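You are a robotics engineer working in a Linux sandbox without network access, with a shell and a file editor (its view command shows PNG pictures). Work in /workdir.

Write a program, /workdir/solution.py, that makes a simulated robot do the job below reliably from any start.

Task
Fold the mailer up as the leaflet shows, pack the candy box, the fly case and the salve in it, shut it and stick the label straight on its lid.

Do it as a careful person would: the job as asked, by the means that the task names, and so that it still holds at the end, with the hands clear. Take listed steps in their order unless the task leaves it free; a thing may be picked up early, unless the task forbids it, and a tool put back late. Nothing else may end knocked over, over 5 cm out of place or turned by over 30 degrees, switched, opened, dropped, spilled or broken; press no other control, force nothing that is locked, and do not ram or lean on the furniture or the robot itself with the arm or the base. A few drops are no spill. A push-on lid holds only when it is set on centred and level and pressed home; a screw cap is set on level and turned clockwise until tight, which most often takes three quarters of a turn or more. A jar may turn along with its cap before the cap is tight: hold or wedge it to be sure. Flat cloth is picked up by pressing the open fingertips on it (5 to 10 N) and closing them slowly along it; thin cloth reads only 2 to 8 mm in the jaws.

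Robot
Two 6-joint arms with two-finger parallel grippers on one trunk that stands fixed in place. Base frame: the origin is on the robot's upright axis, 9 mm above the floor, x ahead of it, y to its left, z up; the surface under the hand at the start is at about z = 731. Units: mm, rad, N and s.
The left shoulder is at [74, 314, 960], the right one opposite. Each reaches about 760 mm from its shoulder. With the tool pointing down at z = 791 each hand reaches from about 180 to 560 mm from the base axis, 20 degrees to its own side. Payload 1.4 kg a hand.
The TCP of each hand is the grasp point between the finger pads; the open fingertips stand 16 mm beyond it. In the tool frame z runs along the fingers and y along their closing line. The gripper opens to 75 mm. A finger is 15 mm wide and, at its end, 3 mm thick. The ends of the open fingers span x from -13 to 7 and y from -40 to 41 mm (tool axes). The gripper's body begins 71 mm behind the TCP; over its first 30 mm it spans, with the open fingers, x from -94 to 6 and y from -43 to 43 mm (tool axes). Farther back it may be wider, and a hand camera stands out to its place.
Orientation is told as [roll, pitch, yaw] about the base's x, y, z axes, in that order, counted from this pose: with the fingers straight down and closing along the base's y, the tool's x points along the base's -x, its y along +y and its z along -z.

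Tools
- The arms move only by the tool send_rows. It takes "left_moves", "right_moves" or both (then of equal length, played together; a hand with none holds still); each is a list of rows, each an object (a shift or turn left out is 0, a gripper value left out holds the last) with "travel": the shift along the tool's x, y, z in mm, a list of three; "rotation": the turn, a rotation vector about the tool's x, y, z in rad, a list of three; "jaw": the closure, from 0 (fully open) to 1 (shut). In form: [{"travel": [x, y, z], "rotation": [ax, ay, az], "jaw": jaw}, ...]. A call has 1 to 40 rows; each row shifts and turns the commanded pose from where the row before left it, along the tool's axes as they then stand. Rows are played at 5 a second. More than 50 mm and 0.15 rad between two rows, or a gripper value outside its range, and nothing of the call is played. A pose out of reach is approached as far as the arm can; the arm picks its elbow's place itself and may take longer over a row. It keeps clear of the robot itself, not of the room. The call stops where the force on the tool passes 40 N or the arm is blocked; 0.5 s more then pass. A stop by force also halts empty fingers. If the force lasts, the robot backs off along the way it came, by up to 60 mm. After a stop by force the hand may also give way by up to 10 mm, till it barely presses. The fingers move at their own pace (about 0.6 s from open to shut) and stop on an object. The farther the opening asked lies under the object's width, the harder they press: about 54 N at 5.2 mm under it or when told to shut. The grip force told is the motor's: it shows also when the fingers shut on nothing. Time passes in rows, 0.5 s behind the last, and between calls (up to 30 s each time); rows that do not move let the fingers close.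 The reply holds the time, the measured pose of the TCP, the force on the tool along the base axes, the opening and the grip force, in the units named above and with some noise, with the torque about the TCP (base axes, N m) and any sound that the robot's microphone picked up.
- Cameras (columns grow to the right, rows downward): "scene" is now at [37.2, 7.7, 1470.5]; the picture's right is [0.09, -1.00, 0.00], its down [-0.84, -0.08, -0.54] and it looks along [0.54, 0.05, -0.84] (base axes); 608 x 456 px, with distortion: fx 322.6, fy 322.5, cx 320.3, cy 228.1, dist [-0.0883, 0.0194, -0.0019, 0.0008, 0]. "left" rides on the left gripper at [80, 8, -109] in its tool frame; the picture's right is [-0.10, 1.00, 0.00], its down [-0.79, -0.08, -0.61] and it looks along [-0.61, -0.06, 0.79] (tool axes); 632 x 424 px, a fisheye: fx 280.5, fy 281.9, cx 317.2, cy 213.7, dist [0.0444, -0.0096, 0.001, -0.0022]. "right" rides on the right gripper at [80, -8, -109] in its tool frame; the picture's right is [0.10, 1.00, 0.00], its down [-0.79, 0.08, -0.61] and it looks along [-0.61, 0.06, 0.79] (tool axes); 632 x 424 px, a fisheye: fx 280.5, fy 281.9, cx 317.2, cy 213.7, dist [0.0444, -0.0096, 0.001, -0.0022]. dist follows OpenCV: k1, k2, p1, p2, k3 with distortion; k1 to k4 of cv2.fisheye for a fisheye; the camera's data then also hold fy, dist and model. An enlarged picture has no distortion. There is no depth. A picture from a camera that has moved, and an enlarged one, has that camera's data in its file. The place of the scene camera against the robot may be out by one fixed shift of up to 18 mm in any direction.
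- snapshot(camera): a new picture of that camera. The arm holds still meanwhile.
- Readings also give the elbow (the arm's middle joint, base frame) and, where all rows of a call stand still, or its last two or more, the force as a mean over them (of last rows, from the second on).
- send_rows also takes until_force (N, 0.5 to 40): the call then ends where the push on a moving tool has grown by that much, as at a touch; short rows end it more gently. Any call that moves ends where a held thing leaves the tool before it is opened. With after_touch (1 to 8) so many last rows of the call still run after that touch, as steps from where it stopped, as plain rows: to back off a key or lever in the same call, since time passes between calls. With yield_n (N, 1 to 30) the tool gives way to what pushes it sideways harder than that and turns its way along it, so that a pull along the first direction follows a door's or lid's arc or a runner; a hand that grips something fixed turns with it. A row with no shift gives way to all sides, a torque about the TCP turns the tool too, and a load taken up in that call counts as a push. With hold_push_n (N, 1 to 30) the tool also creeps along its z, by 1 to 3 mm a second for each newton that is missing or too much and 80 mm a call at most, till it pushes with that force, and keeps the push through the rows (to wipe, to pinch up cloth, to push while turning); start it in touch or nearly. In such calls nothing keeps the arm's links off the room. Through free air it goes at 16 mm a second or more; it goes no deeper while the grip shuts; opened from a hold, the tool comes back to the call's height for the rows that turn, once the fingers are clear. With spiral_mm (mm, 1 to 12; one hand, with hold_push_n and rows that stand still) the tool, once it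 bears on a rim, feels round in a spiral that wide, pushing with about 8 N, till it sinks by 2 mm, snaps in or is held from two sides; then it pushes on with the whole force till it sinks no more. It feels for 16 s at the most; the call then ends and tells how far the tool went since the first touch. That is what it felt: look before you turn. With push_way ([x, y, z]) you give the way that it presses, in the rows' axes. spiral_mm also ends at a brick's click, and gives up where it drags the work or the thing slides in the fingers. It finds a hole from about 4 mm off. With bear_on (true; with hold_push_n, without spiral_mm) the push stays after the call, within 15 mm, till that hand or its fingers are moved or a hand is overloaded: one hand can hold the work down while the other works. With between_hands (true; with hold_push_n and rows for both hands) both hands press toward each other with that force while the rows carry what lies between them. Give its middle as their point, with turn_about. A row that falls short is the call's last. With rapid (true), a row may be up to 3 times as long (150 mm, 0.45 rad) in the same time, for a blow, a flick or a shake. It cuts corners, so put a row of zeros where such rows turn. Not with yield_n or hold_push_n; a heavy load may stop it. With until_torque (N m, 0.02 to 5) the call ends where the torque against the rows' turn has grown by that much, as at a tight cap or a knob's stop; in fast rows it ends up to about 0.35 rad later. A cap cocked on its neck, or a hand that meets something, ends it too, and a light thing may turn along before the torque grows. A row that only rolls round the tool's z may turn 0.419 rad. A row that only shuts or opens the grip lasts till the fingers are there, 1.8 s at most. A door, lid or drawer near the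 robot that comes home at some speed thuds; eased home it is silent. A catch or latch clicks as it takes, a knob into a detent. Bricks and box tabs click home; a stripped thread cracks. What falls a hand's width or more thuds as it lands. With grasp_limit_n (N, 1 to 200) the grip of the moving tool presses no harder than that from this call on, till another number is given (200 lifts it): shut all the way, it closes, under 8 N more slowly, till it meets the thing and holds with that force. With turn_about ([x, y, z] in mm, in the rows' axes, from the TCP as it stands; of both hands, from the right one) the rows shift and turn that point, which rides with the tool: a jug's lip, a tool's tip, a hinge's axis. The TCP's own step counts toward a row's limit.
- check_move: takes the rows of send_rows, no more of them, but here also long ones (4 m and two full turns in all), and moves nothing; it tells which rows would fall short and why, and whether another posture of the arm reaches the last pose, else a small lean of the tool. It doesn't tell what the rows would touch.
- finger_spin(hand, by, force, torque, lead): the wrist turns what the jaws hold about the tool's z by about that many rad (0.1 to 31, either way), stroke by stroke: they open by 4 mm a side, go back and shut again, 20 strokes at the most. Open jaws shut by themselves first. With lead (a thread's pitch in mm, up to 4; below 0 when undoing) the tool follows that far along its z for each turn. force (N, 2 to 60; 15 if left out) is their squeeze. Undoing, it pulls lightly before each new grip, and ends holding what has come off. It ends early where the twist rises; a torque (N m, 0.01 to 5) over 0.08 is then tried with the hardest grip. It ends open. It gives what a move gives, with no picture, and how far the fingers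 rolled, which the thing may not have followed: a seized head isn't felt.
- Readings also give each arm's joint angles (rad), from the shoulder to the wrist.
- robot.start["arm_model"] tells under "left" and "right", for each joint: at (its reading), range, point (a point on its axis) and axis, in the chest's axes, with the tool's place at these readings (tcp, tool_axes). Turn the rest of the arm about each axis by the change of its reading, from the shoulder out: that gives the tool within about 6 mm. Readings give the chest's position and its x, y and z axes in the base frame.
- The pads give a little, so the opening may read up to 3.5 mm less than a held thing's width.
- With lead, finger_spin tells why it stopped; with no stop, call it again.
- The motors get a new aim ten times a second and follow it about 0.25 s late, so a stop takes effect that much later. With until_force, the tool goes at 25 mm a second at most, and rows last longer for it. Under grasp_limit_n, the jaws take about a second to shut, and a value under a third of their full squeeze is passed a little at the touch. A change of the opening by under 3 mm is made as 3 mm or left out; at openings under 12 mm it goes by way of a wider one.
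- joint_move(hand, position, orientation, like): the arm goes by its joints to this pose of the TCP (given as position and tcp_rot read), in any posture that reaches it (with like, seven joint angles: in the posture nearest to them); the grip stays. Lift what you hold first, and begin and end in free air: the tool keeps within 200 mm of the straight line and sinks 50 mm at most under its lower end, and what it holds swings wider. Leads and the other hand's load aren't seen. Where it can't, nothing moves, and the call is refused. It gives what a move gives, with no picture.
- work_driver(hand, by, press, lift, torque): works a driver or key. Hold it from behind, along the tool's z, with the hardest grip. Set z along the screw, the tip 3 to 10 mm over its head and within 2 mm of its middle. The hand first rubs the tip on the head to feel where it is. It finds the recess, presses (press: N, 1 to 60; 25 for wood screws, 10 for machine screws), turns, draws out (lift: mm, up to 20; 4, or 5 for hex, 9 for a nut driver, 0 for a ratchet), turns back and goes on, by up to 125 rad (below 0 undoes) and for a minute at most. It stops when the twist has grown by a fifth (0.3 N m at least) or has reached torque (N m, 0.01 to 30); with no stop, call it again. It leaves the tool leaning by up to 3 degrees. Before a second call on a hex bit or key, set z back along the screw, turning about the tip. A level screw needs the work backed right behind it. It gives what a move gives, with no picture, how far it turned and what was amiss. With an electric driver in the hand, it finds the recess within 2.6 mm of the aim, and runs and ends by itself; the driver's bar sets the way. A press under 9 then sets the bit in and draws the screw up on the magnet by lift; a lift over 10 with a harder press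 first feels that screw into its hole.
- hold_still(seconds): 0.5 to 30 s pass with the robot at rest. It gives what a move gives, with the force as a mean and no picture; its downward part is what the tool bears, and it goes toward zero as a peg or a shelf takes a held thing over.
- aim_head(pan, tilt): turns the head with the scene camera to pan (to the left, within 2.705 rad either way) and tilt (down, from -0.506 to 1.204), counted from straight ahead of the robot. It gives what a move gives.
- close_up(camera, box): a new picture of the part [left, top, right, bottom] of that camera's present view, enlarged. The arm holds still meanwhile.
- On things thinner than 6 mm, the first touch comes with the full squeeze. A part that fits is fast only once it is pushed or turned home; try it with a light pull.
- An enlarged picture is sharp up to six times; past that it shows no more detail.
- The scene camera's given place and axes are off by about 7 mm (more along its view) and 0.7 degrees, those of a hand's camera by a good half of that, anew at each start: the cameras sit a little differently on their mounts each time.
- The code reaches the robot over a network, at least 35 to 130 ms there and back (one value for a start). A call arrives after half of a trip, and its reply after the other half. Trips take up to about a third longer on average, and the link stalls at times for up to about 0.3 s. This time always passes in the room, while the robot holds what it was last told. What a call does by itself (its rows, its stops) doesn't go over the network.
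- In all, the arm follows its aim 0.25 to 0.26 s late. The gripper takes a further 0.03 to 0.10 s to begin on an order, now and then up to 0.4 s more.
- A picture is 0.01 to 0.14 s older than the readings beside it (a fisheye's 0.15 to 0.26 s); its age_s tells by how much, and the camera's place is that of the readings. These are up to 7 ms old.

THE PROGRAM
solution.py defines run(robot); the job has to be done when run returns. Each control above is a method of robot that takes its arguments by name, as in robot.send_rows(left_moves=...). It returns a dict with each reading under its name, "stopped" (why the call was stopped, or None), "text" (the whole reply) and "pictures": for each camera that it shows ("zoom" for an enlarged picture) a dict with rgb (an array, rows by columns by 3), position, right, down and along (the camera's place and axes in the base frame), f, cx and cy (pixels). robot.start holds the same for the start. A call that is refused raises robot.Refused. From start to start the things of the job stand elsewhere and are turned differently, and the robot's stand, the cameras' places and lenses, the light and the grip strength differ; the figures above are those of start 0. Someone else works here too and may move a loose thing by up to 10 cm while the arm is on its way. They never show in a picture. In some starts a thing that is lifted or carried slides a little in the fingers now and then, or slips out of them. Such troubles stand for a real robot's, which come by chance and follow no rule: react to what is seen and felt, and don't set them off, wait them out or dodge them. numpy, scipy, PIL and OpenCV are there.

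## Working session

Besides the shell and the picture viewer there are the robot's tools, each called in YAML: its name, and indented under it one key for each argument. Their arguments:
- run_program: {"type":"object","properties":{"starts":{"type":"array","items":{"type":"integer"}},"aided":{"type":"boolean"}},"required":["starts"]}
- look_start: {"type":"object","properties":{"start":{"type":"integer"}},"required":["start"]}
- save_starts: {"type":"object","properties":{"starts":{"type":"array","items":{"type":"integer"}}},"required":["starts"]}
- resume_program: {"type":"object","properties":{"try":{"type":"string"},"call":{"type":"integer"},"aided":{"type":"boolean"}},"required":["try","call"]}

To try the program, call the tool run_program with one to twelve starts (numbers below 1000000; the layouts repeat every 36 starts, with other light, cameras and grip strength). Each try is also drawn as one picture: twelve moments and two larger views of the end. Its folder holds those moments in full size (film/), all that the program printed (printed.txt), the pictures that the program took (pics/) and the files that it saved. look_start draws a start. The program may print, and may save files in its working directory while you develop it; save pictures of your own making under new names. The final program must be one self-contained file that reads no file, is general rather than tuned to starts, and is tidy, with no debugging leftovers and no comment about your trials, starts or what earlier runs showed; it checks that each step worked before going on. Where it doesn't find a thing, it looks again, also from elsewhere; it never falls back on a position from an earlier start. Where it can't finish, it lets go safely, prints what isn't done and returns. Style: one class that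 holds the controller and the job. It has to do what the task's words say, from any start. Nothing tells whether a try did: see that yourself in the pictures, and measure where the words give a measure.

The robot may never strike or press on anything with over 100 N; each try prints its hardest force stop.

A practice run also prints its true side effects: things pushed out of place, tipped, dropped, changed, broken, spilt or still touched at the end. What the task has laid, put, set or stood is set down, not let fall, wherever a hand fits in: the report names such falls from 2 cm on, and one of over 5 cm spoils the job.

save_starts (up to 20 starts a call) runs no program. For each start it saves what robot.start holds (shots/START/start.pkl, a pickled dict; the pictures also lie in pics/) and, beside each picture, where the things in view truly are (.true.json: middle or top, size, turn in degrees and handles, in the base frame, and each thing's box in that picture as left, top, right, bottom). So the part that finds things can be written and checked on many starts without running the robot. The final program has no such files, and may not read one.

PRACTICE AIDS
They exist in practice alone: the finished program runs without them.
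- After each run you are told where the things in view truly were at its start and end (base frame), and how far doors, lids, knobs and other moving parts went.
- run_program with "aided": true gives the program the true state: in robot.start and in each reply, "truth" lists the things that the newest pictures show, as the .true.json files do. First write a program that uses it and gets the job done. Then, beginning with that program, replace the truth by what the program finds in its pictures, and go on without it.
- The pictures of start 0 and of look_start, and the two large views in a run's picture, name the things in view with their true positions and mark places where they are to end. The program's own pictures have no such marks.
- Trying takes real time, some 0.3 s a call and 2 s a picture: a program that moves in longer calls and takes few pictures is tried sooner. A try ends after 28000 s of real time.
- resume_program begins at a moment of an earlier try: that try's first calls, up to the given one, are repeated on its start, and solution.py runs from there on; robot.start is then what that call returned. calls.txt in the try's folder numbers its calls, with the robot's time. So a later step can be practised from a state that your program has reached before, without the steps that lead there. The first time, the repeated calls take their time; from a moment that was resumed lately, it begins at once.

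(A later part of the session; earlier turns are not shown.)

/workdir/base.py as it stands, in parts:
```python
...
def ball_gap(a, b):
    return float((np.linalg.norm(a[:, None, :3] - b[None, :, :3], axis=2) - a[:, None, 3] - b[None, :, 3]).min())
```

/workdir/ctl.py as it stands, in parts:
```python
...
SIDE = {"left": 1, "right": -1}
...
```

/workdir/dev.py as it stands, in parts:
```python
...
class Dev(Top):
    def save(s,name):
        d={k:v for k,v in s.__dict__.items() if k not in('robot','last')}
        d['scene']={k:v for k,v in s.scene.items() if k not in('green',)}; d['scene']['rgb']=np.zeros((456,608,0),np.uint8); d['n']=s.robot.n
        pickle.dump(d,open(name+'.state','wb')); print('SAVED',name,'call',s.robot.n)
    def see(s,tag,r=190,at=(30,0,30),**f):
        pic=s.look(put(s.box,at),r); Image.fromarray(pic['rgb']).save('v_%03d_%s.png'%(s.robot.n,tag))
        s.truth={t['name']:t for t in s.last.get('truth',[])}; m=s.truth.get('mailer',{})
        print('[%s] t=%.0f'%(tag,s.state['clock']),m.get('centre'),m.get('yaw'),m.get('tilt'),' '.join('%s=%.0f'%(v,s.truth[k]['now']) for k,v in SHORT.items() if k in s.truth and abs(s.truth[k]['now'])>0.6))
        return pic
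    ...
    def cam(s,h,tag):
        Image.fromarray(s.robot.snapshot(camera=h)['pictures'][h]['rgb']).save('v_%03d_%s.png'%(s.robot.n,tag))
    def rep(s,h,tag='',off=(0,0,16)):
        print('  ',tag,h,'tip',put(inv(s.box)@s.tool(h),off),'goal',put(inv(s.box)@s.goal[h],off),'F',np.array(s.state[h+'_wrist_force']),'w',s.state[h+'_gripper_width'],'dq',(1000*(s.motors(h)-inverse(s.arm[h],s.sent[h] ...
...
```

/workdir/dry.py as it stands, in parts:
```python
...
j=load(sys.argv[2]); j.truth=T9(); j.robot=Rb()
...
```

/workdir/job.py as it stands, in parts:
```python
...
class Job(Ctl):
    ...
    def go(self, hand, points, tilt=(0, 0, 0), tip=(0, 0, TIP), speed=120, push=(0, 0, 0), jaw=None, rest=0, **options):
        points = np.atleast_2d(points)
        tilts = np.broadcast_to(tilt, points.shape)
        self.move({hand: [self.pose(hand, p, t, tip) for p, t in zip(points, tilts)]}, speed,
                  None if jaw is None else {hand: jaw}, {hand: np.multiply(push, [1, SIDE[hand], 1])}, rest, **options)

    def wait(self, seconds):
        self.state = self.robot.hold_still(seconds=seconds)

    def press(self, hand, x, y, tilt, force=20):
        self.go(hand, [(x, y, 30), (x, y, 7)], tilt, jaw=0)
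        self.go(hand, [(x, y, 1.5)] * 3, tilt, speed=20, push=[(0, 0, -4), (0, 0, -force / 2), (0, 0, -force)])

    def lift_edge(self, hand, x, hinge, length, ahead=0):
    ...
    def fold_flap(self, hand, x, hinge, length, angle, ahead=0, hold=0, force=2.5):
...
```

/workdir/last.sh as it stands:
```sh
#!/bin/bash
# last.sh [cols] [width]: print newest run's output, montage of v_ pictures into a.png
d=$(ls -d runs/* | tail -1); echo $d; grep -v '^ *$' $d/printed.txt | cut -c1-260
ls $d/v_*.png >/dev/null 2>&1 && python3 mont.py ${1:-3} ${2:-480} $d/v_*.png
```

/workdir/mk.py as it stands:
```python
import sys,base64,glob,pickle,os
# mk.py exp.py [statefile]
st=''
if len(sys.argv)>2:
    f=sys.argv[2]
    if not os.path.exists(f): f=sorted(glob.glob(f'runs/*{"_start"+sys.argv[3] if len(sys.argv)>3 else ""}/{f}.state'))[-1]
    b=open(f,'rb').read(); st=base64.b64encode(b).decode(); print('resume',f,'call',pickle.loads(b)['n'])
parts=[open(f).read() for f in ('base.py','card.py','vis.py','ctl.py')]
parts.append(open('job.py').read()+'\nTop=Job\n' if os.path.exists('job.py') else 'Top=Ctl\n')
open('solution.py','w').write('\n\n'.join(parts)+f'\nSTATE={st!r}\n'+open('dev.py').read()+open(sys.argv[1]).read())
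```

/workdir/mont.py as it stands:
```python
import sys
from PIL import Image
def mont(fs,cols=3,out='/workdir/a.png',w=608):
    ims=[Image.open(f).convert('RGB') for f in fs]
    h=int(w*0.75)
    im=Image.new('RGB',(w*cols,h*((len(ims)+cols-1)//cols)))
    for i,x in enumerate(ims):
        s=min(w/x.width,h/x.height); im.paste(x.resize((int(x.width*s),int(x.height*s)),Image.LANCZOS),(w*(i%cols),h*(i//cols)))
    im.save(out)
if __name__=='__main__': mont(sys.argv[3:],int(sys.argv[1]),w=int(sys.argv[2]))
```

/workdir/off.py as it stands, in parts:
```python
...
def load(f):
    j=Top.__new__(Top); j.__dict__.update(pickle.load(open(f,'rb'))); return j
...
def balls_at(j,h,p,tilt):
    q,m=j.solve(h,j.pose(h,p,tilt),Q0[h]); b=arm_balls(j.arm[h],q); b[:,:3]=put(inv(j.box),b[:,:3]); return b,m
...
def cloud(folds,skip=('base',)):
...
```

```bash
cd /workdir; cat > e.py <<'EOF'
def exp(j):
    L,R='left','right'
    S=lambda t,**f: (j.rep(L),j.see(t,90,(0,150,20),**f))
    j.press(R,0,0,(60,40,5))
    j.go(L,(0,220,120))
    j.lift_edge(L,-25,151.3,62.2)
    j.fold_flap(L,-25,151.3,62.2,85,hold=2); S('fold')
    j.go(L,(-25,200,50)); S('rel')
    j.save('a')
    t=(0,30,0); tip=(0,-3,16)
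    j.go(L,[(-10,215,30),(-10,190,14),(-10,178,14)],t,tip); S('under')
    for y,z,f in ((168,14,3),(162,14,5),(159,14,7),(156,15,8),(150,16,8),(140,16,7),(125,16,5),(112,14,3)):
        j.go(L,(-10,y,z),t,tip,30,(0,-f,0)); S('y%d'%y)
    j.wait(5); S('held')
    j.go(L,[(-10,135,55),(-10,200,80)],t,tip); S('rel')
    j.save('b')
EOF
python3 mk.py e.py runs/026_start29/a.state
```

```text
resume runs/026_start29/a.state call 56
```

resume_program:
  try: "026_start29"
  call: 56
  aided: true

```text
start 29: the program ran to its end; ended at 119 s after 35 calls; force stops 0; side effects: gift mailer is still touched; picture: runs/042_start29/film.png
truly, at the start (base frame, mm): mailer middle [408.0, -18.0, 734.0], turned -73.0 degrees; candy box middle [336.0, 391.0, 741.0], turned 1.0 degrees; mailer inside top [412.0, -16.0, 735.0], turned -73.0 degrees; fly case middle [482.0, 298.0, 741.0], turned -116.0 degrees; salve middle [434.0, 437.0, 741.0], turned -89.0 degrees; label middle [574.0, -238.0, 807.0], turned -118.0 degrees; mailer left inner wall middle [354.0, 161.0, 734.0], turned to -0.0 degrees (shut 90.0, open 0.0); mailer left wall top middle [363.0, 131.0, 734.0], turned to -0.0 degrees (shut 90.0, open 0.0); mailer left outer wall middle [372.0, 100.0, 734.0], turned to -0.0 degrees (shut 90.0, open 0.0); mailer left front ear middle [300.0, 67.0, 734.0], turned to -0.0 degrees (shut 90.0, open 0.0); mailer left back ear middle [451.0, 113.0, 734.0], turned to 0.0 degrees (shut 90.0, open 0.0); mailer left lid wing middle [531.0, 128.0, 734.0], turned to 0.0 degrees (shut 90.0, open 0.0); mailer right front ear middle [365.0, -148.0, 734.0], turned to -0.0 degrees (shut 90.0, open 0.0); mailer right inner wall middle [462.0, -196.0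, 734.0], turned to -0.0 degrees (shut 90.0, open 0.0); mailer right wall top middle [453.0, -166.0, 734.0], turned to -0.0 degrees (shut 90.0, open 0.0); mailer front wall middle [331.0, -41.0, 734.0], turned to 0.0 degrees (shut 90.0, open 0.0)
truly, at the end (base frame, mm): mailer middle [427.0, 0.0, 734.0], turned -88.0 degrees; candy box middle [336.0, 391.0, 741.0], turned 1.0 degrees; mailer inside top [431.0, 0.0, 735.0], turned -88.0 degrees; fly case middle [482.0, 298.0, 741.0], turned -116.0 degrees; salve middle [434.0, 437.0, 741.0], turned -89.0 degrees; label middle [574.0, -238.0, 807.0], turned -118.0 degrees; mailer front wall middle [347.0, -3.0, 734.0], turned to 0.0 degrees (shut 90.0, open 0.0); mailer left inner wall middle [421.0, 155.0, 762.0], turned to 90.5 degrees (shut 90.0, open 0.0); mailer back wall middle [507.0, 3.0, 734.0], turned to 0.0 degrees (shut 90.0, open 0.0); mailer left wall top middle [421.0, 155.0, 734.0], turned to 6.4 degrees (shut 90.0, open 0.0); mailer right outer wall middle [431.0, -122.0, 734.0], turned to 0.0 degrees (shut 90.0, open 0.0); mailer left outer wall middle [423.0, 123.0, 734.0], turned to 0.0 degrees (shut 90.0, open 0.0); mailer right front ear middle [352.0, -115.0, 734.0], turned to 0.0 degrees (shut 90.0, open 0.0); mailer right back ear middle [510.0, -109.0, 734.0], turned to 0.0 degrees (shut 90.0, open 0.0); mailer right wall top middle [432.0, -155.0, 734.0], turned to 0.0 degrees (shut 90.0, open 0.0); mailer left front ear middle [344.0, 110.0, 734.0], turned to 0.0 degrees (shut 90.0, open 0.0)
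truly, parts that move: mailer left inner wall turns from 90 (shut) to 0 (open) degrees: -0 at the start, -0 to 152.7 on the way, 90.5 at the end; mailer left wall top turns from 90 (shut) to 0 (open) degrees: -0 at the start, -0 to 17.2 on the way, 6.4 at the end; mailer left outer wall turns from 90 (shut) to 0 (open) degrees: -0 at the start, -0 to 5.2 on the way, 0 at the end; mailer left front ear turns from 90 (shut) to 0 (open) degrees: -0 at the start, -0 to -0 on the way, 0 at the end; mailer left back ear turns from 90 (shut) to 0 (open) degrees: 0 at the start, 0 to 0 on the way, 0 at the end; mailer left lid wing turns from 90 (shut) to 0 (open) degrees: 0 at the start, 0 to 0 on the way, 0 at the end; mailer right front ear turns from 90 (shut) to 0 (open) degrees: -0 at the start, -0 to -0 on the way, 0 at the end; mailer right inner wall turns from 90 (shut) to 0 (open) degrees: -0 at the start, -0 to -0 on the way, 0 at the end
```

```bash
cd /workdir && ./last.sh 4 400 | sed 's/ dq.*//'
```

```text
runs/042_start29
   down left tip [-26.4 220.    0.6] goal [-25.  220.   -0.5] F [-0.1  1.   6.4] w 0.0
   edge left tip [-30.2 217.2  -0.4] goal [-25.  216.5  -0.5] F [-4.6  8.5  2.3] w 0.0
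   up left tip [-27.3 192.3  48.5] goal [-25.  195.8  47.9] F [-0.7  6.5  2.3] w 0.0
[up] t=90 [427.0, 0.0, 734.0] -88.0 0 Lt=17 Li=40
    left tip [-27.7 156.2  54. ] goal [-25.  161.6  50.3] F [-2.3  2.8  1.1] w 0.0
[fold] t=97 [427.0, 0.0, 734.0] -88.0 0 Lo=4 Lt=17 Li=76
    left tip [-26.3 199.9  48.3] goal [-25. 200.  50.] F [ 4.  -2.4 -0.7] w 0.0
[rel] t=99 [427.0, 0.0, 734.0] -88.0 0 Lo=1 Lt=6 Li=40
SAVED a call 69
    left tip [ -8.9 180.9  13.3] goal [-10.  180.6  12.5] F [0.8 1.7 1.9] w 0.0
[under] t=101 [427.0, 0.0, 734.0] -88.0 0 Lo=1 Lt=8 Li=49
    left tip [-13.3 164.3  15.7] goal [-10.  170.6  12.5] F [-2.  3.  1.] w 0.0
[y168] t=102 [427.0, 0.0, 734.0] -88.0 0 Lo=3 Lt=11 Li=60
    left tip [-13.1 161.2  15.8] goal [-10.  164.6  12.5] F [-1.4  5.3  1.6] w 0.0
[y162] t=104 [427.0, 0.0, 734.0] -88.0 0 Lo=2 Lt=14 Li=70
    left tip [-13.2 156.3  16.3] goal [-10.  161.6  12.5] F [-1.   5.6  1.9] w 0.0
[y159] t=105 [427.0, 0.0, 734.0] -88.0 0 Lo=2 Lt=17 Li=90
    left tip [-13.8 151.2  17.8] goal [-10.  158.6  13.5] F [-2.1  5.6  1.3] w 0.0
[y156] t=106 [427.0, 0.0, 734.0] -88.0 0 Lo=5 Lt=17 Li=113
    left tip [-12.7 131.2  22.8] goal [-10.  152.6  14.5] F [-0.8  2.7 -0.6] w 0.0
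[y150] t=107 [427.0, 0.0, 734.0] -88.0 0 Lo=1 Lt=14 Li=134
    left tip [ -8.2 118.4  27. ] goal [-10.  142.6  14.5] F [2.2 2.2 0.3] w 0.0
[y140] t=108 [427.0, 0.0, 734.0] -88.0 0 Lo=2 Lt=13 Li=138
    left tip [-10.2 108.7  24.3] goal [-10.  127.6  14.5] F [-2.6  2.1  1.7] w 0.0
[y125] t=110 [427.0, 0.0, 734.0] -88.0 0 Lo=2 Lt=13 Li=146
    left tip [ -9.2 102.9  19.6] goal [-10.  114.6  12.5] F [-2.1  1.7  2.2] w 0.0
[y112] t=111 [427.0, 0.0, 734.0] -88.0 0 Lo=2 Lt=13 Li=153
    left tip [ -9.5 102.7  19.5] goal [-10.  114.6  12.5] F [-2.4  1.6  2.1] w 0.0
[held] t=117 [427.0, 0.0, 734.0] -88.0 0 Lo=2 Lt=13 Li=153
    left tip [-11.4 201.8  76.7] goal [-10.  202.6  78.5] F [ 0.  -0.5 -1. ] w 0.0
[rel] t=119 [427.0, 0.0, 734.0] -88.0 0 Lt=6 Li=90
SAVED b call 91
```

```bash
cd /workdir; cat > e.py <<'EOF'
def exp(j):
    L,R='left','right'
    S=lambda t,**f: (j.rep(L),j.see(t,110,(0,70,40),**f))
    j.go(L,(30,80,30),(0,0,48),speed=40,jaw=40,rest=3); S('lean',F=84,B=84,Lo=90,Lt=60,Li=120)
    j.go(L,(30,86,24),(0,0,48),speed=40,jaw=24,rest=3); S('lean')
    j.go(L,(30,88,16),(0,0,48),speed=40,jaw=16,rest=3); S('loose')
    j.contact[L]=np.array([6,0,-71.])
    for f in (4,10,16,21):
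        j.go(L,(30,89,9),(0,0,48),speed=20,push=(0,0,-f),rest=5); S('p%d'%f)
    j.cam(L,'c')
    j.go(L,(30,89,9),(0,0,48),speed=20,push=(0,0,-16),rest=2)
    j.go(L,(30,89,9),(0,0,48),speed=20,push=(0,0,-16),jaw=0,rest=8); S('sq')
    j.cam(L,'c')
    j.go(L,(20,89,25),(0,0,35),jaw=45,rest=3); S('open'); j.cam(L,'c')
    j.contact[L]=np.zeros(3)
    j.save('a')
EOF
python3 mk.py e.py runs/041_start29/c.state
```

```text
resume runs/041_start29/c.state call 265
```

resume_program:
  try: "041_start29"
  call: 265
  aided: true

```text
start 29: the program ran to its end; ended at 393 s after 18 calls; force stops 1, the hardest at 40 N; side effects: gift mailer is still touched; gift mailer left side is still touched; gift mailer left inner is still touched; gift mailer left roll is still touched; picture: runs/043_start29/film.png
truly, at the start (base frame, mm): mailer middle [408.0, -18.0, 734.0], turned -73.0 degrees; candy box middle [336.0, 391.0, 741.0], turned 1.0 degrees; mailer inside top [412.0, -16.0, 735.0], turned -73.0 degrees; fly case middle [482.0, 298.0, 741.0], turned -116.0 degrees; salve middle [434.0, 437.0, 741.0], turned -89.0 degrees; label middle [574.0, -238.0, 807.0], turned -118.0 degrees; mailer left inner wall middle [354.0, 161.0, 734.0], turned to -0.0 degrees (shut 90.0, open 0.0); mailer left wall top middle [363.0, 131.0, 734.0], turned to -0.0 degrees (shut 90.0, open 0.0); mailer left outer wall middle [372.0, 100.0, 734.0], turned to -0.0 degrees (shut 90.0, open 0.0); mailer left front ear middle [300.0, 67.0, 734.0], turned to -0.0 degrees (shut 90.0, open 0.0); mailer left back ear middle [451.0, 113.0, 734.0], turned to 0.0 degrees (shut 90.0, open 0.0); mailer left lid wing middle [531.0, 128.0, 734.0], turned to 0.0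 degrees (shut 90.0, open 0.0); mailer right front ear middle [365.0, -148.0, 734.0], turned to -0.0 degrees (shut 90.0, open 0.0); mailer right inner wall middle [462.0, -196.0, 734.0], turned to -0.0 degrees (shut 90.0, open 0.0); mailer right wall top middle [453.0, -166.0, 734.0], turned to -0.0 degrees (shut 90.0, open 0.0); mailer front wall middle [331.0, -41.0, 734.0], turned to 0.0 degrees (shut 90.0, open 0.0)
truly, at the end (base frame, mm): mailer middle [426.0, 1.0, 734.0], turned -87.0 degrees; candy box middle [336.0, 391.0, 741.0], turned 1.0 degrees; mailer inside top [430.0, 1.0, 736.0], turned -87.0 degrees; fly case middle [482.0, 298.0, 741.0], turned -116.0 degrees; salve middle [434.0, 437.0, 741.0], turned -89.0 degrees; label middle [574.0, -238.0, 807.0], turned -118.0 degrees; mailer left back ear middle [453.0, 93.0, 764.0], turned to 89.5 degrees (shut 90.0, open 0.0); mailer left outer wall middle [421.0, 94.0, 764.0], turned to 90.0 degrees (shut 90.0, open 0.0); mailer left inner wall middle [422.0, 88.0, 767.0], turned to 111.4 degrees (shut 90.0, open 0.0); mailer left wall top middle [421.0, 91.0, 794.0], turned to 68.6 degrees (shut 90.0, open 0.0); mailer left front ear middle [390.0, 89.0, 764.0], turned to 89.5 degrees (shut 90.0, open 0.0); mailer back wall middle [480.0, 4.0, 764.0], turned to 84.4 degrees (shut 90.0, open 0.0); mailer front wall middle [372.0, -2.0, 763.0], turned to 84.2 degrees (shut 90.0, open 0.0); mailer right outer wall middle [433.0, -121.0, 735.0], turned to 0.3 degrees (shut 90.0, open 0.0); mailer left lid wing middle [482.0, 107.0, 843.0], turned to 0.1 degrees (shut 90.0, open 0.0); mailer right back ear middle [490.0, -108.0, 762.0], turned to -9.8 degrees (shut 90.0, open 0.0)
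truly, parts that move: mailer left inner wall turns from 90 (shut) to 0 (open) degrees: -0 at the start, -0 to 134.2 on the way, 111.4 at the end; mailer left wall top turns from 90 (shut) to 0 (open) degrees: -0 at the start, -0 to 73.4 on the way, 68.6 at the end; mailer left outer wall turns from 90 (shut) to 0 (open) degrees: -0 at the start, -0 to 90.4 on the way, 90 at the end; mailer left front ear turns from 90 (shut) to 0 (open) degrees: -0 at the start, -0 to 90 on the way, 89.5 at the end; mailer left back ear turns from 90 (shut) to 0 (open) degrees: 0 at the start, 0 to 90 on the way, 89.5 at the end; mailer left lid wing turns from 90 (shut) to 0 (open) degrees: 0 at the start, 0 to 0.1 on the way, 0.1 at the end; mailer right front ear turns from 90 (shut) to 0 (open) degrees: -0 at the start, -7.1 to -0 on the way, -7.1 at the end; mailer right inner wall turns from 90 (shut) to 0 (open) degrees: -0 at the start, -0 to -0 on the way, -0 at the end
```

```bash
cd /workdir && ./last.sh 4 400 | sed 's/ dq.*//'; d=$(ls -d runs/*|tail -1); python3 mont.py 2 620 $d/v_*_c.png $d/v_*open.png
```

```text
runs/043_start29
    left tip [27.3 76.7 29.8] goal [30. 80. 30.] F [ 0.1 -0.1  2.2] w 39.6
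[lean] t=378 [424.0, 1.0, 734.0] -87.0 0 F=84 B=84 Lfe=89 Lbe=89 Lo=87 Lt=42 Li=102 Rbe=-10
    left tip [30.1 83.1 25.9] goal [30. 86. 24.] F [-0.5 -0.4  3.3] w 23.8
[lean] t=380 [424.0, 1.0, 734.0] -87.0 0 F=84 B=84 Lfe=89 Lbe=89 Lo=89 Lt=46 Li=114 Rbe=-10
    left tip [32.  86.1 19.9] goal [30. 88. 16.] F [ 0.1 -1.5  3.1] w 16.9
[loose] t=382 [424.0, 1.0, 734.0] -87.0 0 F=84 B=84 Lfe=90 Lbe=90 Lo=90 Lt=50 Li=120 Rbe=-10
    left tip [32.1 83.9 17.5] goal [30. 89.  9.] F [-2.5 -0.2  9.9] w 16.2
[p4] t=384 [424.0, 1.0, 734.0] -87.0 0 F=84 B=84 Lfe=89 Lbe=89 Lo=90 Lt=70 Li=102 Rbe=-10
    left tip [37.2 80.6 21.5] goal [30. 89.  9.] F [-0.3 -0.6 16.2] w 16.2
[p10] t=386 [424.0, 1.0, 734.0] -87.0 0 F=84 B=84 Lfe=89 Lbe=89 Lo=89 Lt=73 Li=100 Rbe=-10
    left tip [38.2 79.9 23.8] goal [30. 89.  9.] F [-0.6 -0.2 23. ] w 16.2
[p16] t=388 [424.0, 1.0, 734.0] -87.0 0 F=84 B=84 Lfe=89 Lbe=89 Lo=89 Lt=73 Li=100 Rbe=-10
    left tip [36.2 83.2 20. ] goal [30. 89.  9.] F [-1.1  0.6 25.7] w 16.2
[p21] t=390 [424.0, 1.0, 734.0] -87.0 0 F=84 B=84 Lfe=89 Lbe=89 Lo=89 Lt=73 Li=99 Rbe=-10
  ! stops so far: 1, the hardest at 40 N
  ! stopped in row 1 (right hand): the force on the tool passed its limit at 40 N (the readings are from after the stop); the commanded pose is now the measured one
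  forces [[-0.6, 0.0, 0.0], [-0.6, 0.2, 2.3]]
Trouble('a move was stopped: stopped in row 1 (right hand): the force on the tool passed its limit at 40 N (the readings are from after the stop); the commanded pose is now the measured one') [('exp', 723), ('go', 578), ('move', 385), ('play', 427)]
[err] t=393 [427.0, 1.0, 735.0] -87.0 0 F=84 B=84 Lfe=90 Lbe=90 Lo=90 Lt=69 Li=111 Rbe=-10Traceback (most recent call last):
  File "/workdir/mont.py", line 10, in <module>
    if __name__=='__main__': mont(sys.argv[3:],int(sys.argv[1]),w=int(sys.argv[2]))
                             ~~~~^^^^^^^^^^^^^^^^^^^^^^^^^^^^^^^^^^^^^^^^^^^^^^^^^^
  File "/workdir/mont.py", line 4, in mont
    ims=[Image.open(f).convert('RGB') for f in fs]
         ~~~~~~~~~~^^^
    fp = builtins.open(filename, "rb")
FileNotFoundError: [Errno 2] No such file or directory: 'runs/043_start29/v_*open.png'
```

View /workdir/a.png

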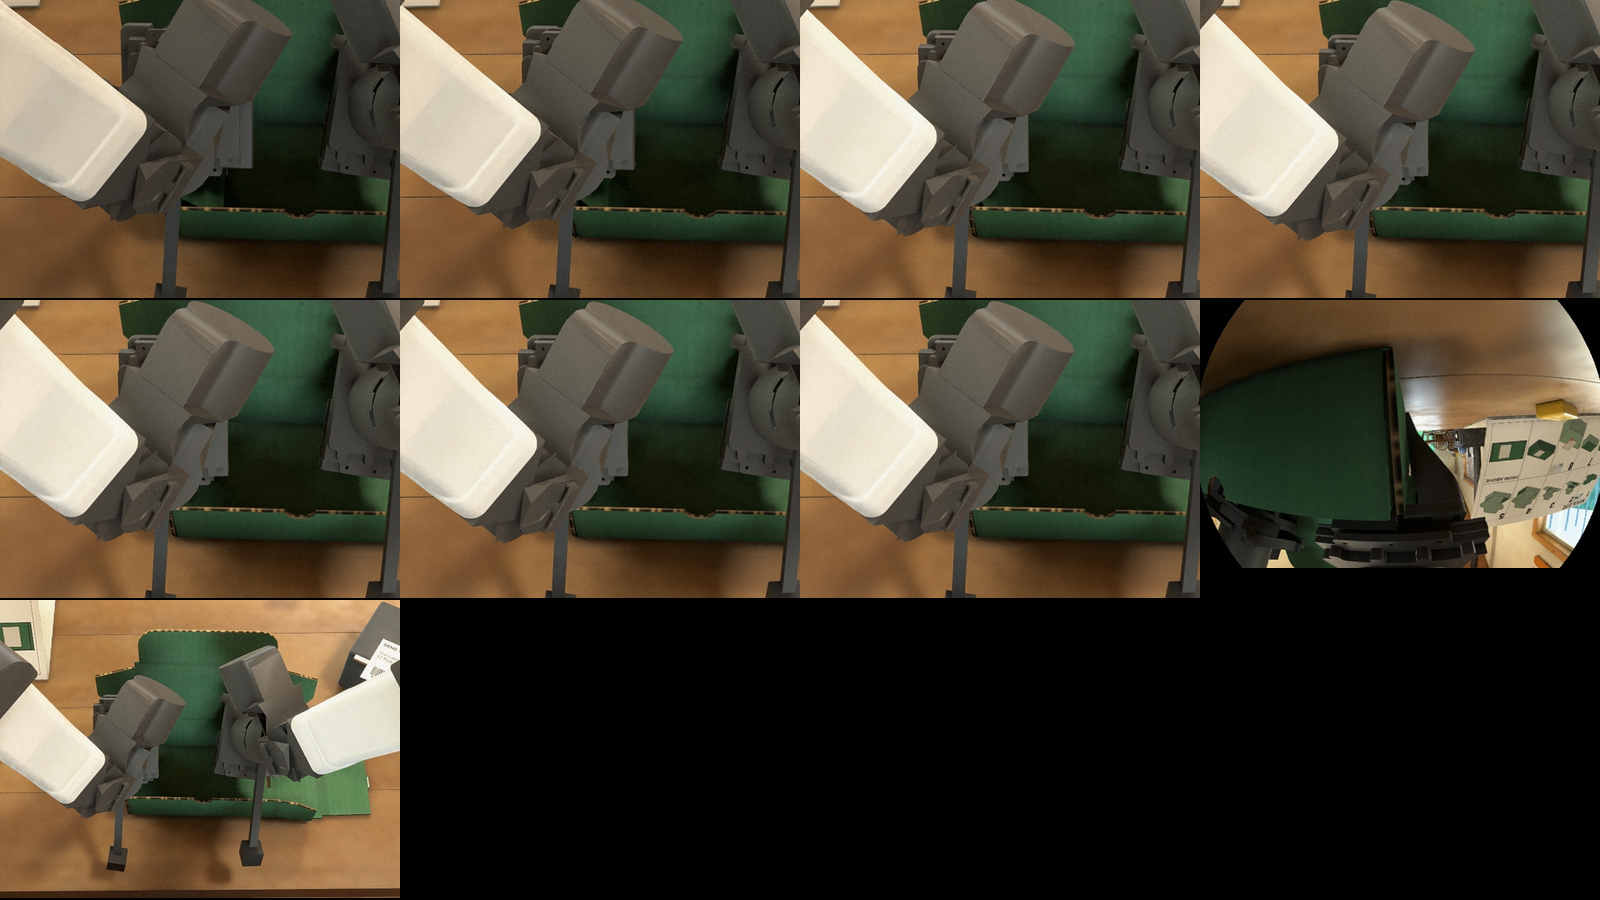

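```bash
cd /workdir && cat > e.py <<'EOF'
def exp(j):
    L,R='left','right'
    S=lambda t,**f: (j.rep(L),print(j.state['right_wrist_force']),j.see(t,110,(0,70,40),**f))
    j.go(R,(15,33,1.5),(0,14,33),push=(0,0,-10))
    j.go(L,(30,80,30),(0,0,48),speed=40,jaw=40,rest=3)
    j.go(L,(33,86,24),(0,0,48),speed=40,jaw=24,rest=3)
    j.go(L,(33,88,16),(0,0,48),speed=40,jaw=16,rest=3); S('loose')
    j.contact[L]=np.array([6,0,-71.])
    for f,g,w in ((4,0,16),(6,4,16),(10,4,16),(10,2,0),(15,2,0)):
        j.go(L,(33,90,9),(0,0,46),speed=20,push=(0,g,-f),jaw=w,rest=5); S('p%d'%f)
    j.cam(L,'c')
    j.go(L,(33,90,9),(0,0,46),speed=20,push=(0,0,-4),jaw=40,rest=5); S('open')
    j.go(L,(20,89,25),(0,0,35),jaw=45,rest=3); S('open'); j.cam(L,'c')
    j.contact[L]=np.zeros(3)
    j.save('a')
EOF
python3 mk.py e.py runs/041_start29/c.state
```

```text
resume runs/041_start29/c.state call 265
```

resume_program:
  try: "041_start29"
  call: 265
  aided: true

```text
start 29: the program ran to its end; ended at 398 s after 21 calls; force stops 0; side effects: gift mailer is still touched; gift mailer left inner is still touched; picture: runs/044_start29/film.png
truly, at the start (base frame, mm): mailer middle [408.0, -18.0, 734.0], turned -73.0 degrees; candy box middle [336.0, 391.0, 741.0], turned 1.0 degrees; mailer inside top [412.0, -16.0, 735.0], turned -73.0 degrees; fly case middle [482.0, 298.0, 741.0], turned -116.0 degrees; salve middle [434.0, 437.0, 741.0], turned -89.0 degrees; label middle [574.0, -238.0, 807.0], turned -118.0 degrees; mailer left inner wall middle [354.0, 161.0, 734.0], turned to -0.0 degrees (shut 90.0, open 0.0); mailer left wall top middle [363.0, 131.0, 734.0], turned to -0.0 degrees (shut 90.0, open 0.0); mailer left outer wall middle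 [372.0, 100.0, 734.0], turned to -0.0 degrees (shut 90.0, open 0.0); mailer left front ear middle [300.0, 67.0, 734.0], turned to -0.0 degrees (shut 90.0, open 0.0); mailer left back ear middle [451.0, 113.0, 734.0], turned to 0.0 degrees (shut 90.0, open 0.0); mailer left lid wing middle [531.0, 128.0, 734.0], turned to 0.0 degrees (shut 90.0, open 0.0); mailer right front ear middle [365.0, -148.0, 734.0], turned to -0.0 degrees (shut 90.0, open 0.0); mailer right inner wall middle [462.0, -196.0, 734.0], turned to -0.0 degrees (shut 90.0, open 0.0); mailer right wall top middle [453.0, -166.0, 734.0], turned to -0.0 degrees (shut 90.0, open 0.0); mailer front wall middle [331.0, -41.0, 734.0], turned to 0.0 degrees (shut 90.0, open 0.0)
truly, at the end (base frame, mm): mailer middle [424.0, 2.0, 734.0], turned -87.0 degrees; candy box middle [336.0, 391.0, 741.0], turned 1.0 degrees; mailer inside top [428.0, 2.0, 735.0], turned -87.0 degrees; fly case middle [482.0, 298.0, 741.0], turned -116.0 degrees; salve middle [434.0, 437.0, 741.0], turned -89.0 degrees; label middle [574.0, -238.0, 807.0], turned -118.0 degrees; mailer left inner wall middle [420.0, 78.0, 772.0], turned to 103.7 degrees (shut 90.0, open 0.0); mailer left outer wall middle [419.0, 96.0, 763.0], turned to 87.5 degrees (shut 90.0, open 0.0); mailer left wall top middle [419.0, 95.0, 794.0], turned to 46.8 degrees (shut 90.0, open 0.0); mailer left front ear middle [387.0, 90.0, 763.0], turned to 89.0 degrees (shut 90.0, open 0.0); mailer back wall middle [478.0, 4.0, 763.0], turned to 84.4 degrees (shut 90.0, open 0.0); mailer front wall middle [369.0, -1.0, 762.0], turned to 84.2 degrees (shut 90.0, open 0.0); mailer right outer wall middle [430.0, -121.0, 734.0], turned to 0.0 degrees (shut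 90.0, open 0.0); mailer left lid wing middle [481.0, 108.0, 841.0], turned to 0.1 degrees (shut 90.0, open 0.0); mailer right back ear middle [487.0, -108.0, 761.0], turned to -9.8 degrees (shut 90.0, open 0.0); mailer right front ear middle [372.0, -113.0, 761.0], turned to -7.1 degrees (shut 90.0, open 0.0)
truly, parts that move: mailer left inner wall turns from 90 (shut) to 0 (open) degrees: -0 at the start, -0 to 121.6 on the way, 103.7 at the end; mailer left wall top turns from 90 (shut) to 0 (open) degrees: -0 at the start, -0 to 70.3 on the way, 46.8 at the end; mailer left outer wall turns from 90 (shut) to 0 (open) degrees: -0 at the start, -0 to 90.3 on the way, 87.5 at the end; mailer left front ear turns from 90 (shut) to 0 (open) degrees: -0 at the start, -0 to 89.8 on the way, 89 at the end; mailer left back ear turns from 90 (shut) to 0 (open) degrees: 0 at the start, 0 to 89.8 on the way, 89 at the end; mailer left lid wing turns from 90 (shut) to 0 (open) degrees: 0 at the start, 0 to 0.1 on the way, 0.1 at the end; mailer right front ear turns from 90 (shut) to 0 (open) degrees: -0 at the start, -7.1 to -0 on the way, -7.1 at the end; mailer right inner wall turns from 90 (shut) to 0 (open) degrees: -0 at the start, -0 to -0 on the way, -0 at the end
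```

```bash
cd /workdir && ./last.sh 4 400 | sed 's/ dq.*//'
```

```text
runs/044_start29
    left tip [33.2 87.4 18.8] goal [33. 88. 16.] F [-1.  -0.6  3.6] w 16.9
[-2.9, -2.1, 15.1]
[loose] t=382 [424.0, 1.0, 734.0] -87.0 0 F=84 B=84 Lfe=90 Lbe=90 Lo=90 Lt=50 Li=122 Rbe=-10
    left tip [32.  85.  14.8] goal [33. 90.  9.] F [-3.5  0.7  8.8] w 16.2
[-2.8, -2.3, 14.8]
[p4] t=385 [424.0, 1.0, 734.0] -87.0 0 F=84 B=84 Lfe=89 Lbe=89 Lo=90 Lt=61 Li=112 Rbe=-10
    left tip [34.3 82.7 16.2] goal [33. 90.  9.] F [-2.7 -4.2 10.7] w 15.8
[-2.5, -2.4, 14.9]
[p6] t=387 [424.0, 1.0, 734.0] -87.0 0 F=84 B=84 Lfe=89 Lbe=89 Lo=90 Lt=62 Li=112 Rbe=-10
    left tip [36.6 80.5 18.2] goal [33. 90.  9.] F [-1.4 -4.9 14.1] w 15.8
[-3.0, -1.4, 13.7]
[p10] t=389 [424.0, 1.0, 734.0] -87.0 0 F=84 B=84 Lfe=89 Lbe=89 Lo=90 Lt=65 Li=108 Rbe=-10
    left tip [33.5 87.3 14.7] goal [33. 90.  9.] F [-4.8 -0.7 15.3] w 8.3
[-2.3, -1.4, 13.9]
[p10] t=391 [424.0, 1.0, 734.0] -87.0 0 F=84 B=84 Lfe=90 Lbe=90 Lo=90 Lt=70 Li=110 Rbe=-10
    left tip [35.3 85.7 16.1] goal [33. 90.  9.] F [-1.3 -2.5 18.5] w 8.3
[-2.1, -1.2, 14.9]
[p15] t=393 [424.0, 1.0, 734.0] -87.0 0 F=84 B=84 Lfe=90 Lbe=90 Lo=90 Lt=70 Li=110 Rbe=-10
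    left tip [33.  81.4 14.9] goal [33. 90.  9.] F [-2.8  1.3  8.3] w 40.3
[-3.4, -2.3, 16.9]
[open] t=395 [424.0, 1.0, 734.0] -87.0 0 F=84 B=84 Lfe=89 Lbe=89 Lo=88 Lt=65 Li=89 Rbe=-10
    left tip [18.4 84.3 24.5] goal [20. 89. 25.] F [-0.9  0.2 -2.1] w 45.4
[-3.2, -3.5, 15.7]
[open] t=397 [424.0, 2.0, 734.0] -87.0 0 F=84 B=84 Lfe=89 Lbe=89 Lo=88 Lt=47 Li=104 Rbe=-10
SAVED a call 286
```

```bash
cd /workdir && cat > e.py <<'EOF'
def exp(j):
    L,R='left','right'
    S=lambda t,**f: (j.rep(L),j.see(t,80,(0,80,40),**f))
    j.go(L,[(10,72,45),(0,70,75),(0,110,110)],(0,15,30),jaw=75,speed=60); S('out')
    j.go(L,(-20,260,150),(0,25,20),jaw=0); S('free')
    j.see('zoom',35,(0,70,60))
    j.save('a')
    j.go(L,(60,190,70),(20,25,45)); j.cam(L,'c')
    r=j.robot.close_up(camera=L,box=[100,60,400,285]); Image.fromarray(r['pictures']['zoom']['rgb']).save('v_999_c.png')
EOF
python3 dry.py e.py runs/044_start29/a.state 2>&1 | head -5; python3 mk.py e.py runs/044_start29/a.state
```

```text
[out] (131, 'left outer', 11, 'z133', 'x-161') (18, 'base', 11, 'z20', 'x-153') gap 103
[free] (181, 'left inner', 15, 'z172', 'x-167') (18, 'base', 11, 'z20', 'x-153') gap 272
[zoom] (181, 'left inner', 15, 'z172', 'x-167') (18, 'base', 11, 'z20', 'x-153') gap 272
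Traceback (most recent call last):
  File "/workdir/dry.py", line 36, in <module>
resume runs/044_start29/a.state call 286
```

resume_program:
  try: "044_start29"
  call: 286
  aided: true

```text
start 29: the program ran to its end; ended at 406 s after 8 calls; force stops 0; side effects: gift mailer is still touched; picture: runs/045_start29/film.png
truly, at the start (base frame, mm): mailer middle [408.0, -18.0, 734.0], turned -73.0 degrees; candy box middle [336.0, 391.0, 741.0], turned 1.0 degrees; mailer inside top [412.0, -16.0, 735.0], turned -73.0 degrees; fly case middle [482.0, 298.0, 741.0], turned -116.0 degrees; salve middle [434.0, 437.0, 741.0], turned -89.0 degrees; label middle [574.0, -238.0, 807.0], turned -118.0 degrees; mailer left inner wall middle [354.0, 161.0, 734.0], turned to -0.0 degrees (shut 90.0, open 0.0); mailer left wall top middle [363.0, 131.0, 734.0], turned to -0.0 degrees (shut 90.0, open 0.0); mailer left outer wall middle [372.0, 100.0, 734.0], turned to -0.0 degrees (shut 90.0, open 0.0); mailer left front ear middle [300.0, 67.0, 734.0], turned to -0.0 degrees (shut 90.0, open 0.0); mailer left back ear middle [451.0, 113.0, 734.0], turned to 0.0 degrees (shut 90.0, open 0.0); mailer left lid wing middle [531.0, 128.0, 734.0], turned to 0.0 degrees (shut 90.0, open 0.0); mailer right front ear middle [365.0, -148.0, 734.0], turned to -0.0 degrees (shut 90.0, open 0.0); mailer right inner wall middle [462.0, -196.0, 734.0], turned to -0.0 degrees (shut 90.0, open 0.0); mailer right wall top middle [453.0, -166.0, 734.0], turned to -0.0 degrees (shut 90.0, open 0.0); mailer front wall middle [331.0, -41.0, 734.0], turned to 0.0 degrees (shut 90.0, open 0.0)
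truly, at the end (base frame, mm): mailer middle [424.0, 2.0, 734.0], turned -87.0 degrees; candy box middle [336.0, 391.0, 741.0], turned 1.0 degrees; mailer inside top [428.0, 2.0, 735.0], turned -87.0 degrees; fly case middle [482.0, 298.0, 741.0], turned -116.0 degrees; salve middle [434.0, 437.0, 741.0], turned -89.0 degrees; label middle [574.0, -238.0, 807.0], turned -118.0 degrees; mailer back wall middle [478.0, 4.0, 763.0], turned to 84.4 degrees (shut 90.0, open 0.0); mailer front wall middle [369.0, -1.0, 762.0], turned to 84.2 degrees (shut 90.0, open 0.0); mailer left wall top middle [417.0, 131.0, 783.0], turned to 39.0 degrees (shut 90.0, open 0.0); mailer right outer wall middle [430.0, -121.0, 734.0], turned to 0.0 degrees (shut 90.0, open 0.0); mailer right back ear middle [487.0, -107.0, 761.0], turned to -9.8 degrees (shut 90.0, open 0.0); mailer left lid wing middle [481.0, 108.0, 841.0], turned to 0.1 degrees (shut 90.0, open 0.0); mailer right front ear middle [372.0, -113.0, 761.0], turned to -7.1 degrees (shut 90.0, open 0.0); mailer left inner wall middle [419.0, 104.0, 793.0], turned to 74.5 degrees (shut 90.0, open 0.0); mailer lid middle [486.0, 5.0, 841.0], turned to -0.0 degrees (shut 90.0, open 0.0); mailer left outer wall middle [418.0, 113.0, 756.0], turned to 51.5 degrees (shut 90.0, open 0.0)
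truly, parts that move: mailer left inner wall turns from 90 (shut) to 0 (open) degrees: -0 at the start, -0 to 121.6 on the way, 74.5 at the end; mailer left wall top turns from 90 (shut) to 0 (open) degrees: -0 at the start, -0 to 70.3 on the way, 39 at the end; mailer left outer wall turns from 90 (shut) to 0 (open) degrees: -0 at the start, -0 to 90.3 on the way, 51.5 at the end; mailer left front ear turns from 90 (shut) to 0 (open) degrees: -0 at the start, -0 to 89.8 on the way, 86.9 at the end; mailer left back ear turns from 90 (shut) to 0 (open) degrees: 0 at the start, 0 to 89.8 on the way, 86.9 at the end; mailer left lid wing turns from 90 (shut) to 0 (open) degrees: 0 at the start, 0 to 0.1 on the way, 0.1 at the end; mailer right front ear turns from 90 (shut) to 0 (open) degrees: -0 at the start, -7.1 to -0 on the way, -7.1 at the end; mailer right inner wall turns from 90 (shut) to 0 (open) degrees: -0 at the start, -0 to -0 on the way, -0 at the end
```

```bash
cd /workdir && ./last.sh 3 600 | sed 's/ dq.*//'
```

```text
runs/045_start29
    left tip [ -0.3 112.  109.9] goal [ -0. 110. 110.] F [ 2.5 -1.5 -0.5] w 74.9
[out] t=400 [424.0, 2.0, 734.0] -87.0 0 F=84 B=84 Lfe=87 Lo=52 Lt=39 Li=74 Rfe=-7 Rbe=-10
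    left tip [-21.4 263.6 149.3] goal [-20. 260. 150.] F [-4.5 -2.6 -0.9] w 0.0
[free] t=403 [424.0, 2.0, 734.0] -87.0 0 F=84 B=84 Lfe=87 Lbe=87 Rfe=-7 Rbe=-10
[zoom] t=403 [424.0, 2.0, 734.0] -87.0 0 F=84 B=84 Lfe=87 Lbe=87 Rfe=-7 Rbe=-10
SAVED a call 291
```

View /workdir/a.png

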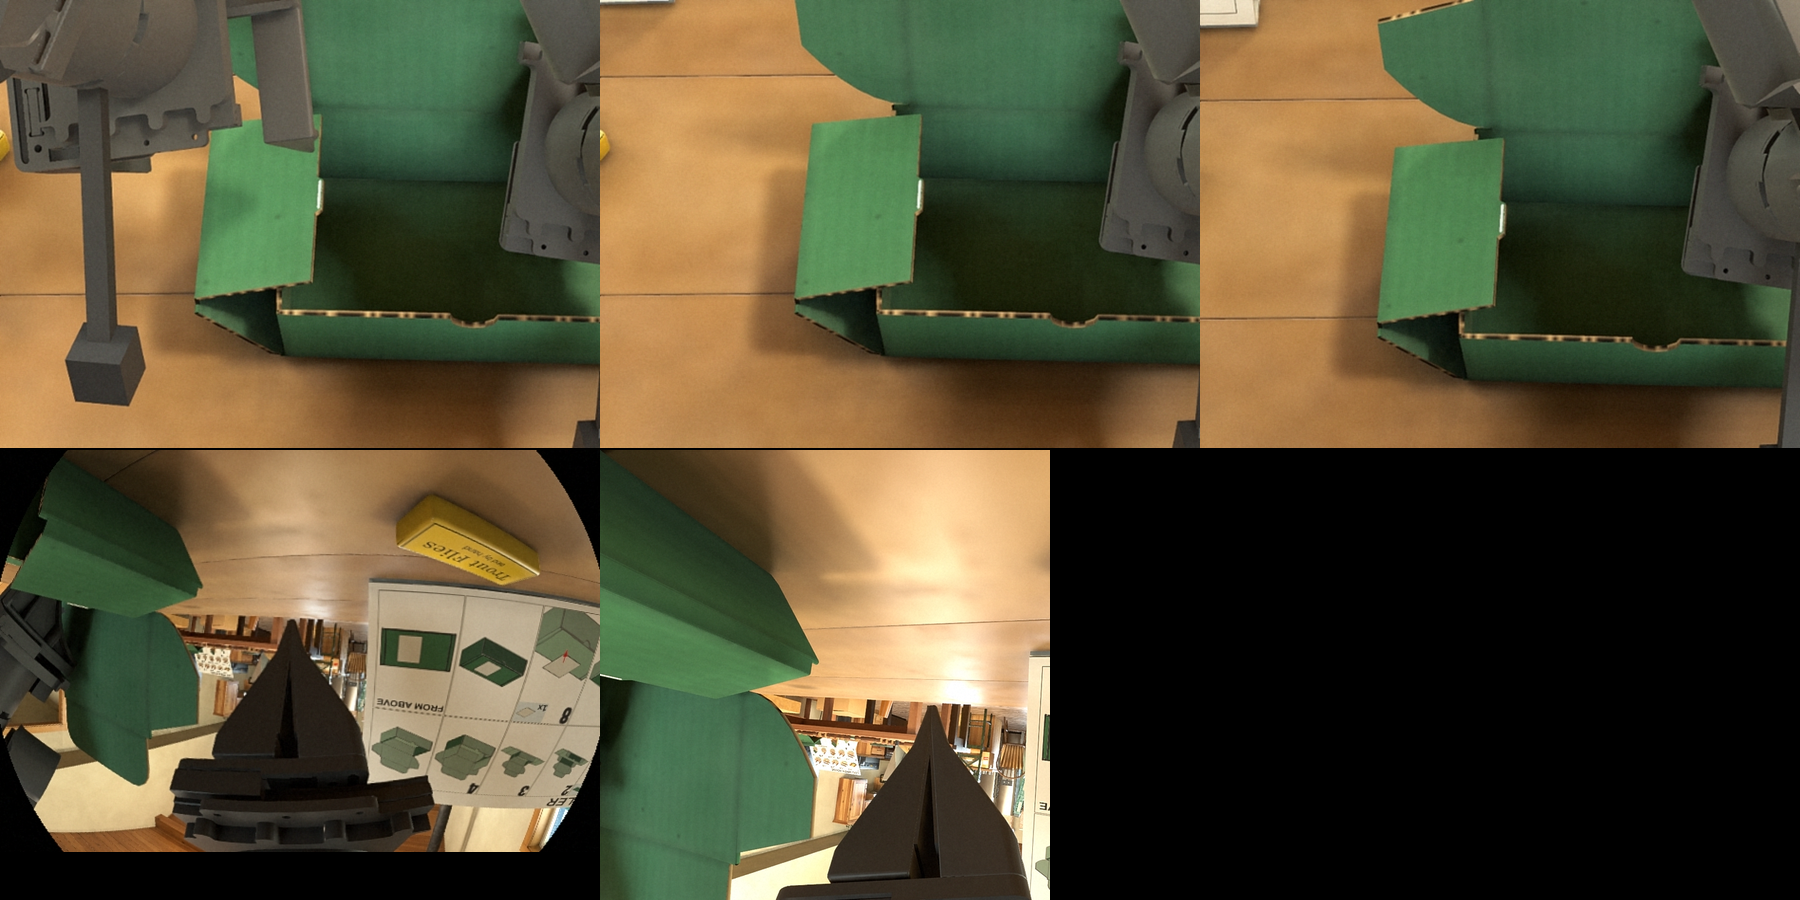

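```bash
cd /workdir && cat > t.py <<'EOF'
exec(open('off.py').read())
j=load('runs/045_start29/a.state')
folds={'front':86,'back':84,'left front ear':90,'left back ear':90,'left outer':90,'left top':90,'left inner':90}
tree=cKDTree(cloud(folds,('base','left inner','left top','left outer','left front ear','left back ear')))
def cand(h,pts,yaws,ins,ahs):
    o=[]
    for p in pts:
      for t in itertools.product(yaws,ins,ahs):
        b,m=balls_at(j,h,p,t)
        if m>1: continue
        P=np.multiply(p,[1,SIDE[h],1]); c=b[np.linalg.norm(b[:,:3]-P,axis=1)>25]
        g=min((tree.query(c[:,:3])[0]-c[:,3]).min(),(c[:,2]-c[:,3]).min())
        if g>2: o.append((g,p,t,b))
    return o
A=cand('left',[(x,88,60) for x in (-30,0,25)],(-80,0,45,70,90,120),(0,10,20,30),(0,12,25,37))
B=cand('right',[(x,-80,12) for x in (-15,5,25)],(-30,0,30,60,90),(20,30,40,50),(12,22,32))
res=[(round(min(a[0],b[0],ball_gap(a[3],b[3])-12)),round(a[0]),round(b[0]),round(ball_gap(a[3],b[3])),a[1:3],b[1:3]) for a in A for b in B]
for inw in (0,10,20,30):
    for yaw in (0,45,90): print(max([r for r in res if r[4][1][:2]==(yaw,inw)],default=None))
EOF
python3 t.py
```

```text
(4, 26, 4, 21, ((-30, 88, 60), (0, 0, 37)), ((5, -80, 12), (30, 50, 32)))
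(-15, 25, 3, -3, ((-30, 88, 60), (45, 0, 37)), ((-15, -80, 12), (30, 50, 22)))
(-19, 17, 10, -7, ((25, 88, 60), (90, 0, 12)), ((5, -80, 12), (90, 20, 32)))
(6, 25, 11, 18, ((-30, 88, 60), (0, 10, 37)), ((-15, -80, 12), (30, 40, 22)))
(-5, 25, 3, 7, ((-30, 88, 60), (45, 10, 37)), ((-15, -80, 12), (30, 50, 22)))
(-3, 21, 6, 9, ((-30, 88, 60), (90, 10, 37)), ((25, -80, 12), (90, 50, 12)))
(11, 30, 11, 23, ((-30, 88, 60), (0, 20, 25)), ((-15, -80, 12), (30, 40, 22)))
(4, 24, 4, 17, ((-30, 88, 60), (45, 20, 37)), ((5, -80, 12), (30, 50, 32)))
(-3, 22, 6, 9, ((-30, 88, 60), (90, 20, 37)), ((25, -80, 12), (90, 50, 12)))
(11, 30, 11, 23, ((-30, 88, 60), (0, 30, 25)), ((-15, -80, 12), (30, 40, 22)))
(5, 19, 5, 17, ((25, 88, 60), (45, 30, 25)), ((-15, -80, 12), (-30, 20, 32)))
(3, 32, 3, 16, ((-30, 88, 60), (90, 30, 12)), ((-15, -80, 12), (30, 50, 22)))
```

```bash
cd /workdir && cat > e.py <<'EOF'
def exp(j):
    L,R='left','right'
    S=lambda t,**f: (j.rep(L),j.see(t,90,(0,80,40),**f))
    j.go(R,(15,33,1.5),(0,20,33),push=(0,0,-15))
    def apex(lo,r=64): return np.array([0,93.3+r*np.cos(np.radians(lo+4)),r*np.sin(np.radians(lo+4))])
    j.go(L,[apex(45,130),apex(52,75)],(90,35,20)); S('above',F=84,B=84,Lo=52,Lt=39,Li=74,Lfe=90,Lbe=90)
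    j.go(L,apex(52,63),(90,35,20),speed=30,push=(0,-1,-1.5)); S('on')
    j.go(L,[apex(a,63) for a in (65,78,90)],[(90,i,20) for i in (32,26,20)],speed=30,push=[(0,-2.5,-2),(0,-2.5,-3),(0,-3,-4)]); S('up',Lo=90)
    for f in (10,16,22):
        j.go(L,apex(90,60),(90,15,20),speed=30,push=(0,-5,-f),rest=5); S('p%d'%f)
    j.cam(L,'c')
    j.save('a')
EOF
python3 dry.py e.py runs/045_start29/a.state; python3 mk.py e.py runs/045_start29/a.state
```

```text
[above] (33, 'left inner', 15, 'z83', 'x-95') (6, 'right front ear', 21, 'z17', 'x-155') gap 141
[on] (22, 'left top', 11, 'z73', 'x-96') (6, 'right front ear', 21, 'z17', 'x-155') gap 131
[up] (21, 'left top', 11, 'z86', 'x-96') (6, 'right front ear', 21, 'z17', 'x-155') gap 64
[p10] (17, 'left top', 11, 'z80', 'x-97') (6, 'right front ear', 21, 'z17', 'x-155') gap 56
[p16] (16, 'left top', 11, 'z79', 'x-97') (6, 'right front ear', 21, 'z17', 'x-155') gap 56
[p22] (14, 'left top', 11, 'z77', 'x-98') (6, 'right front ear', 21, 'z17', 'x-155') gap 56
time 13.6
resume runs/045_start29/a.state call 291
```

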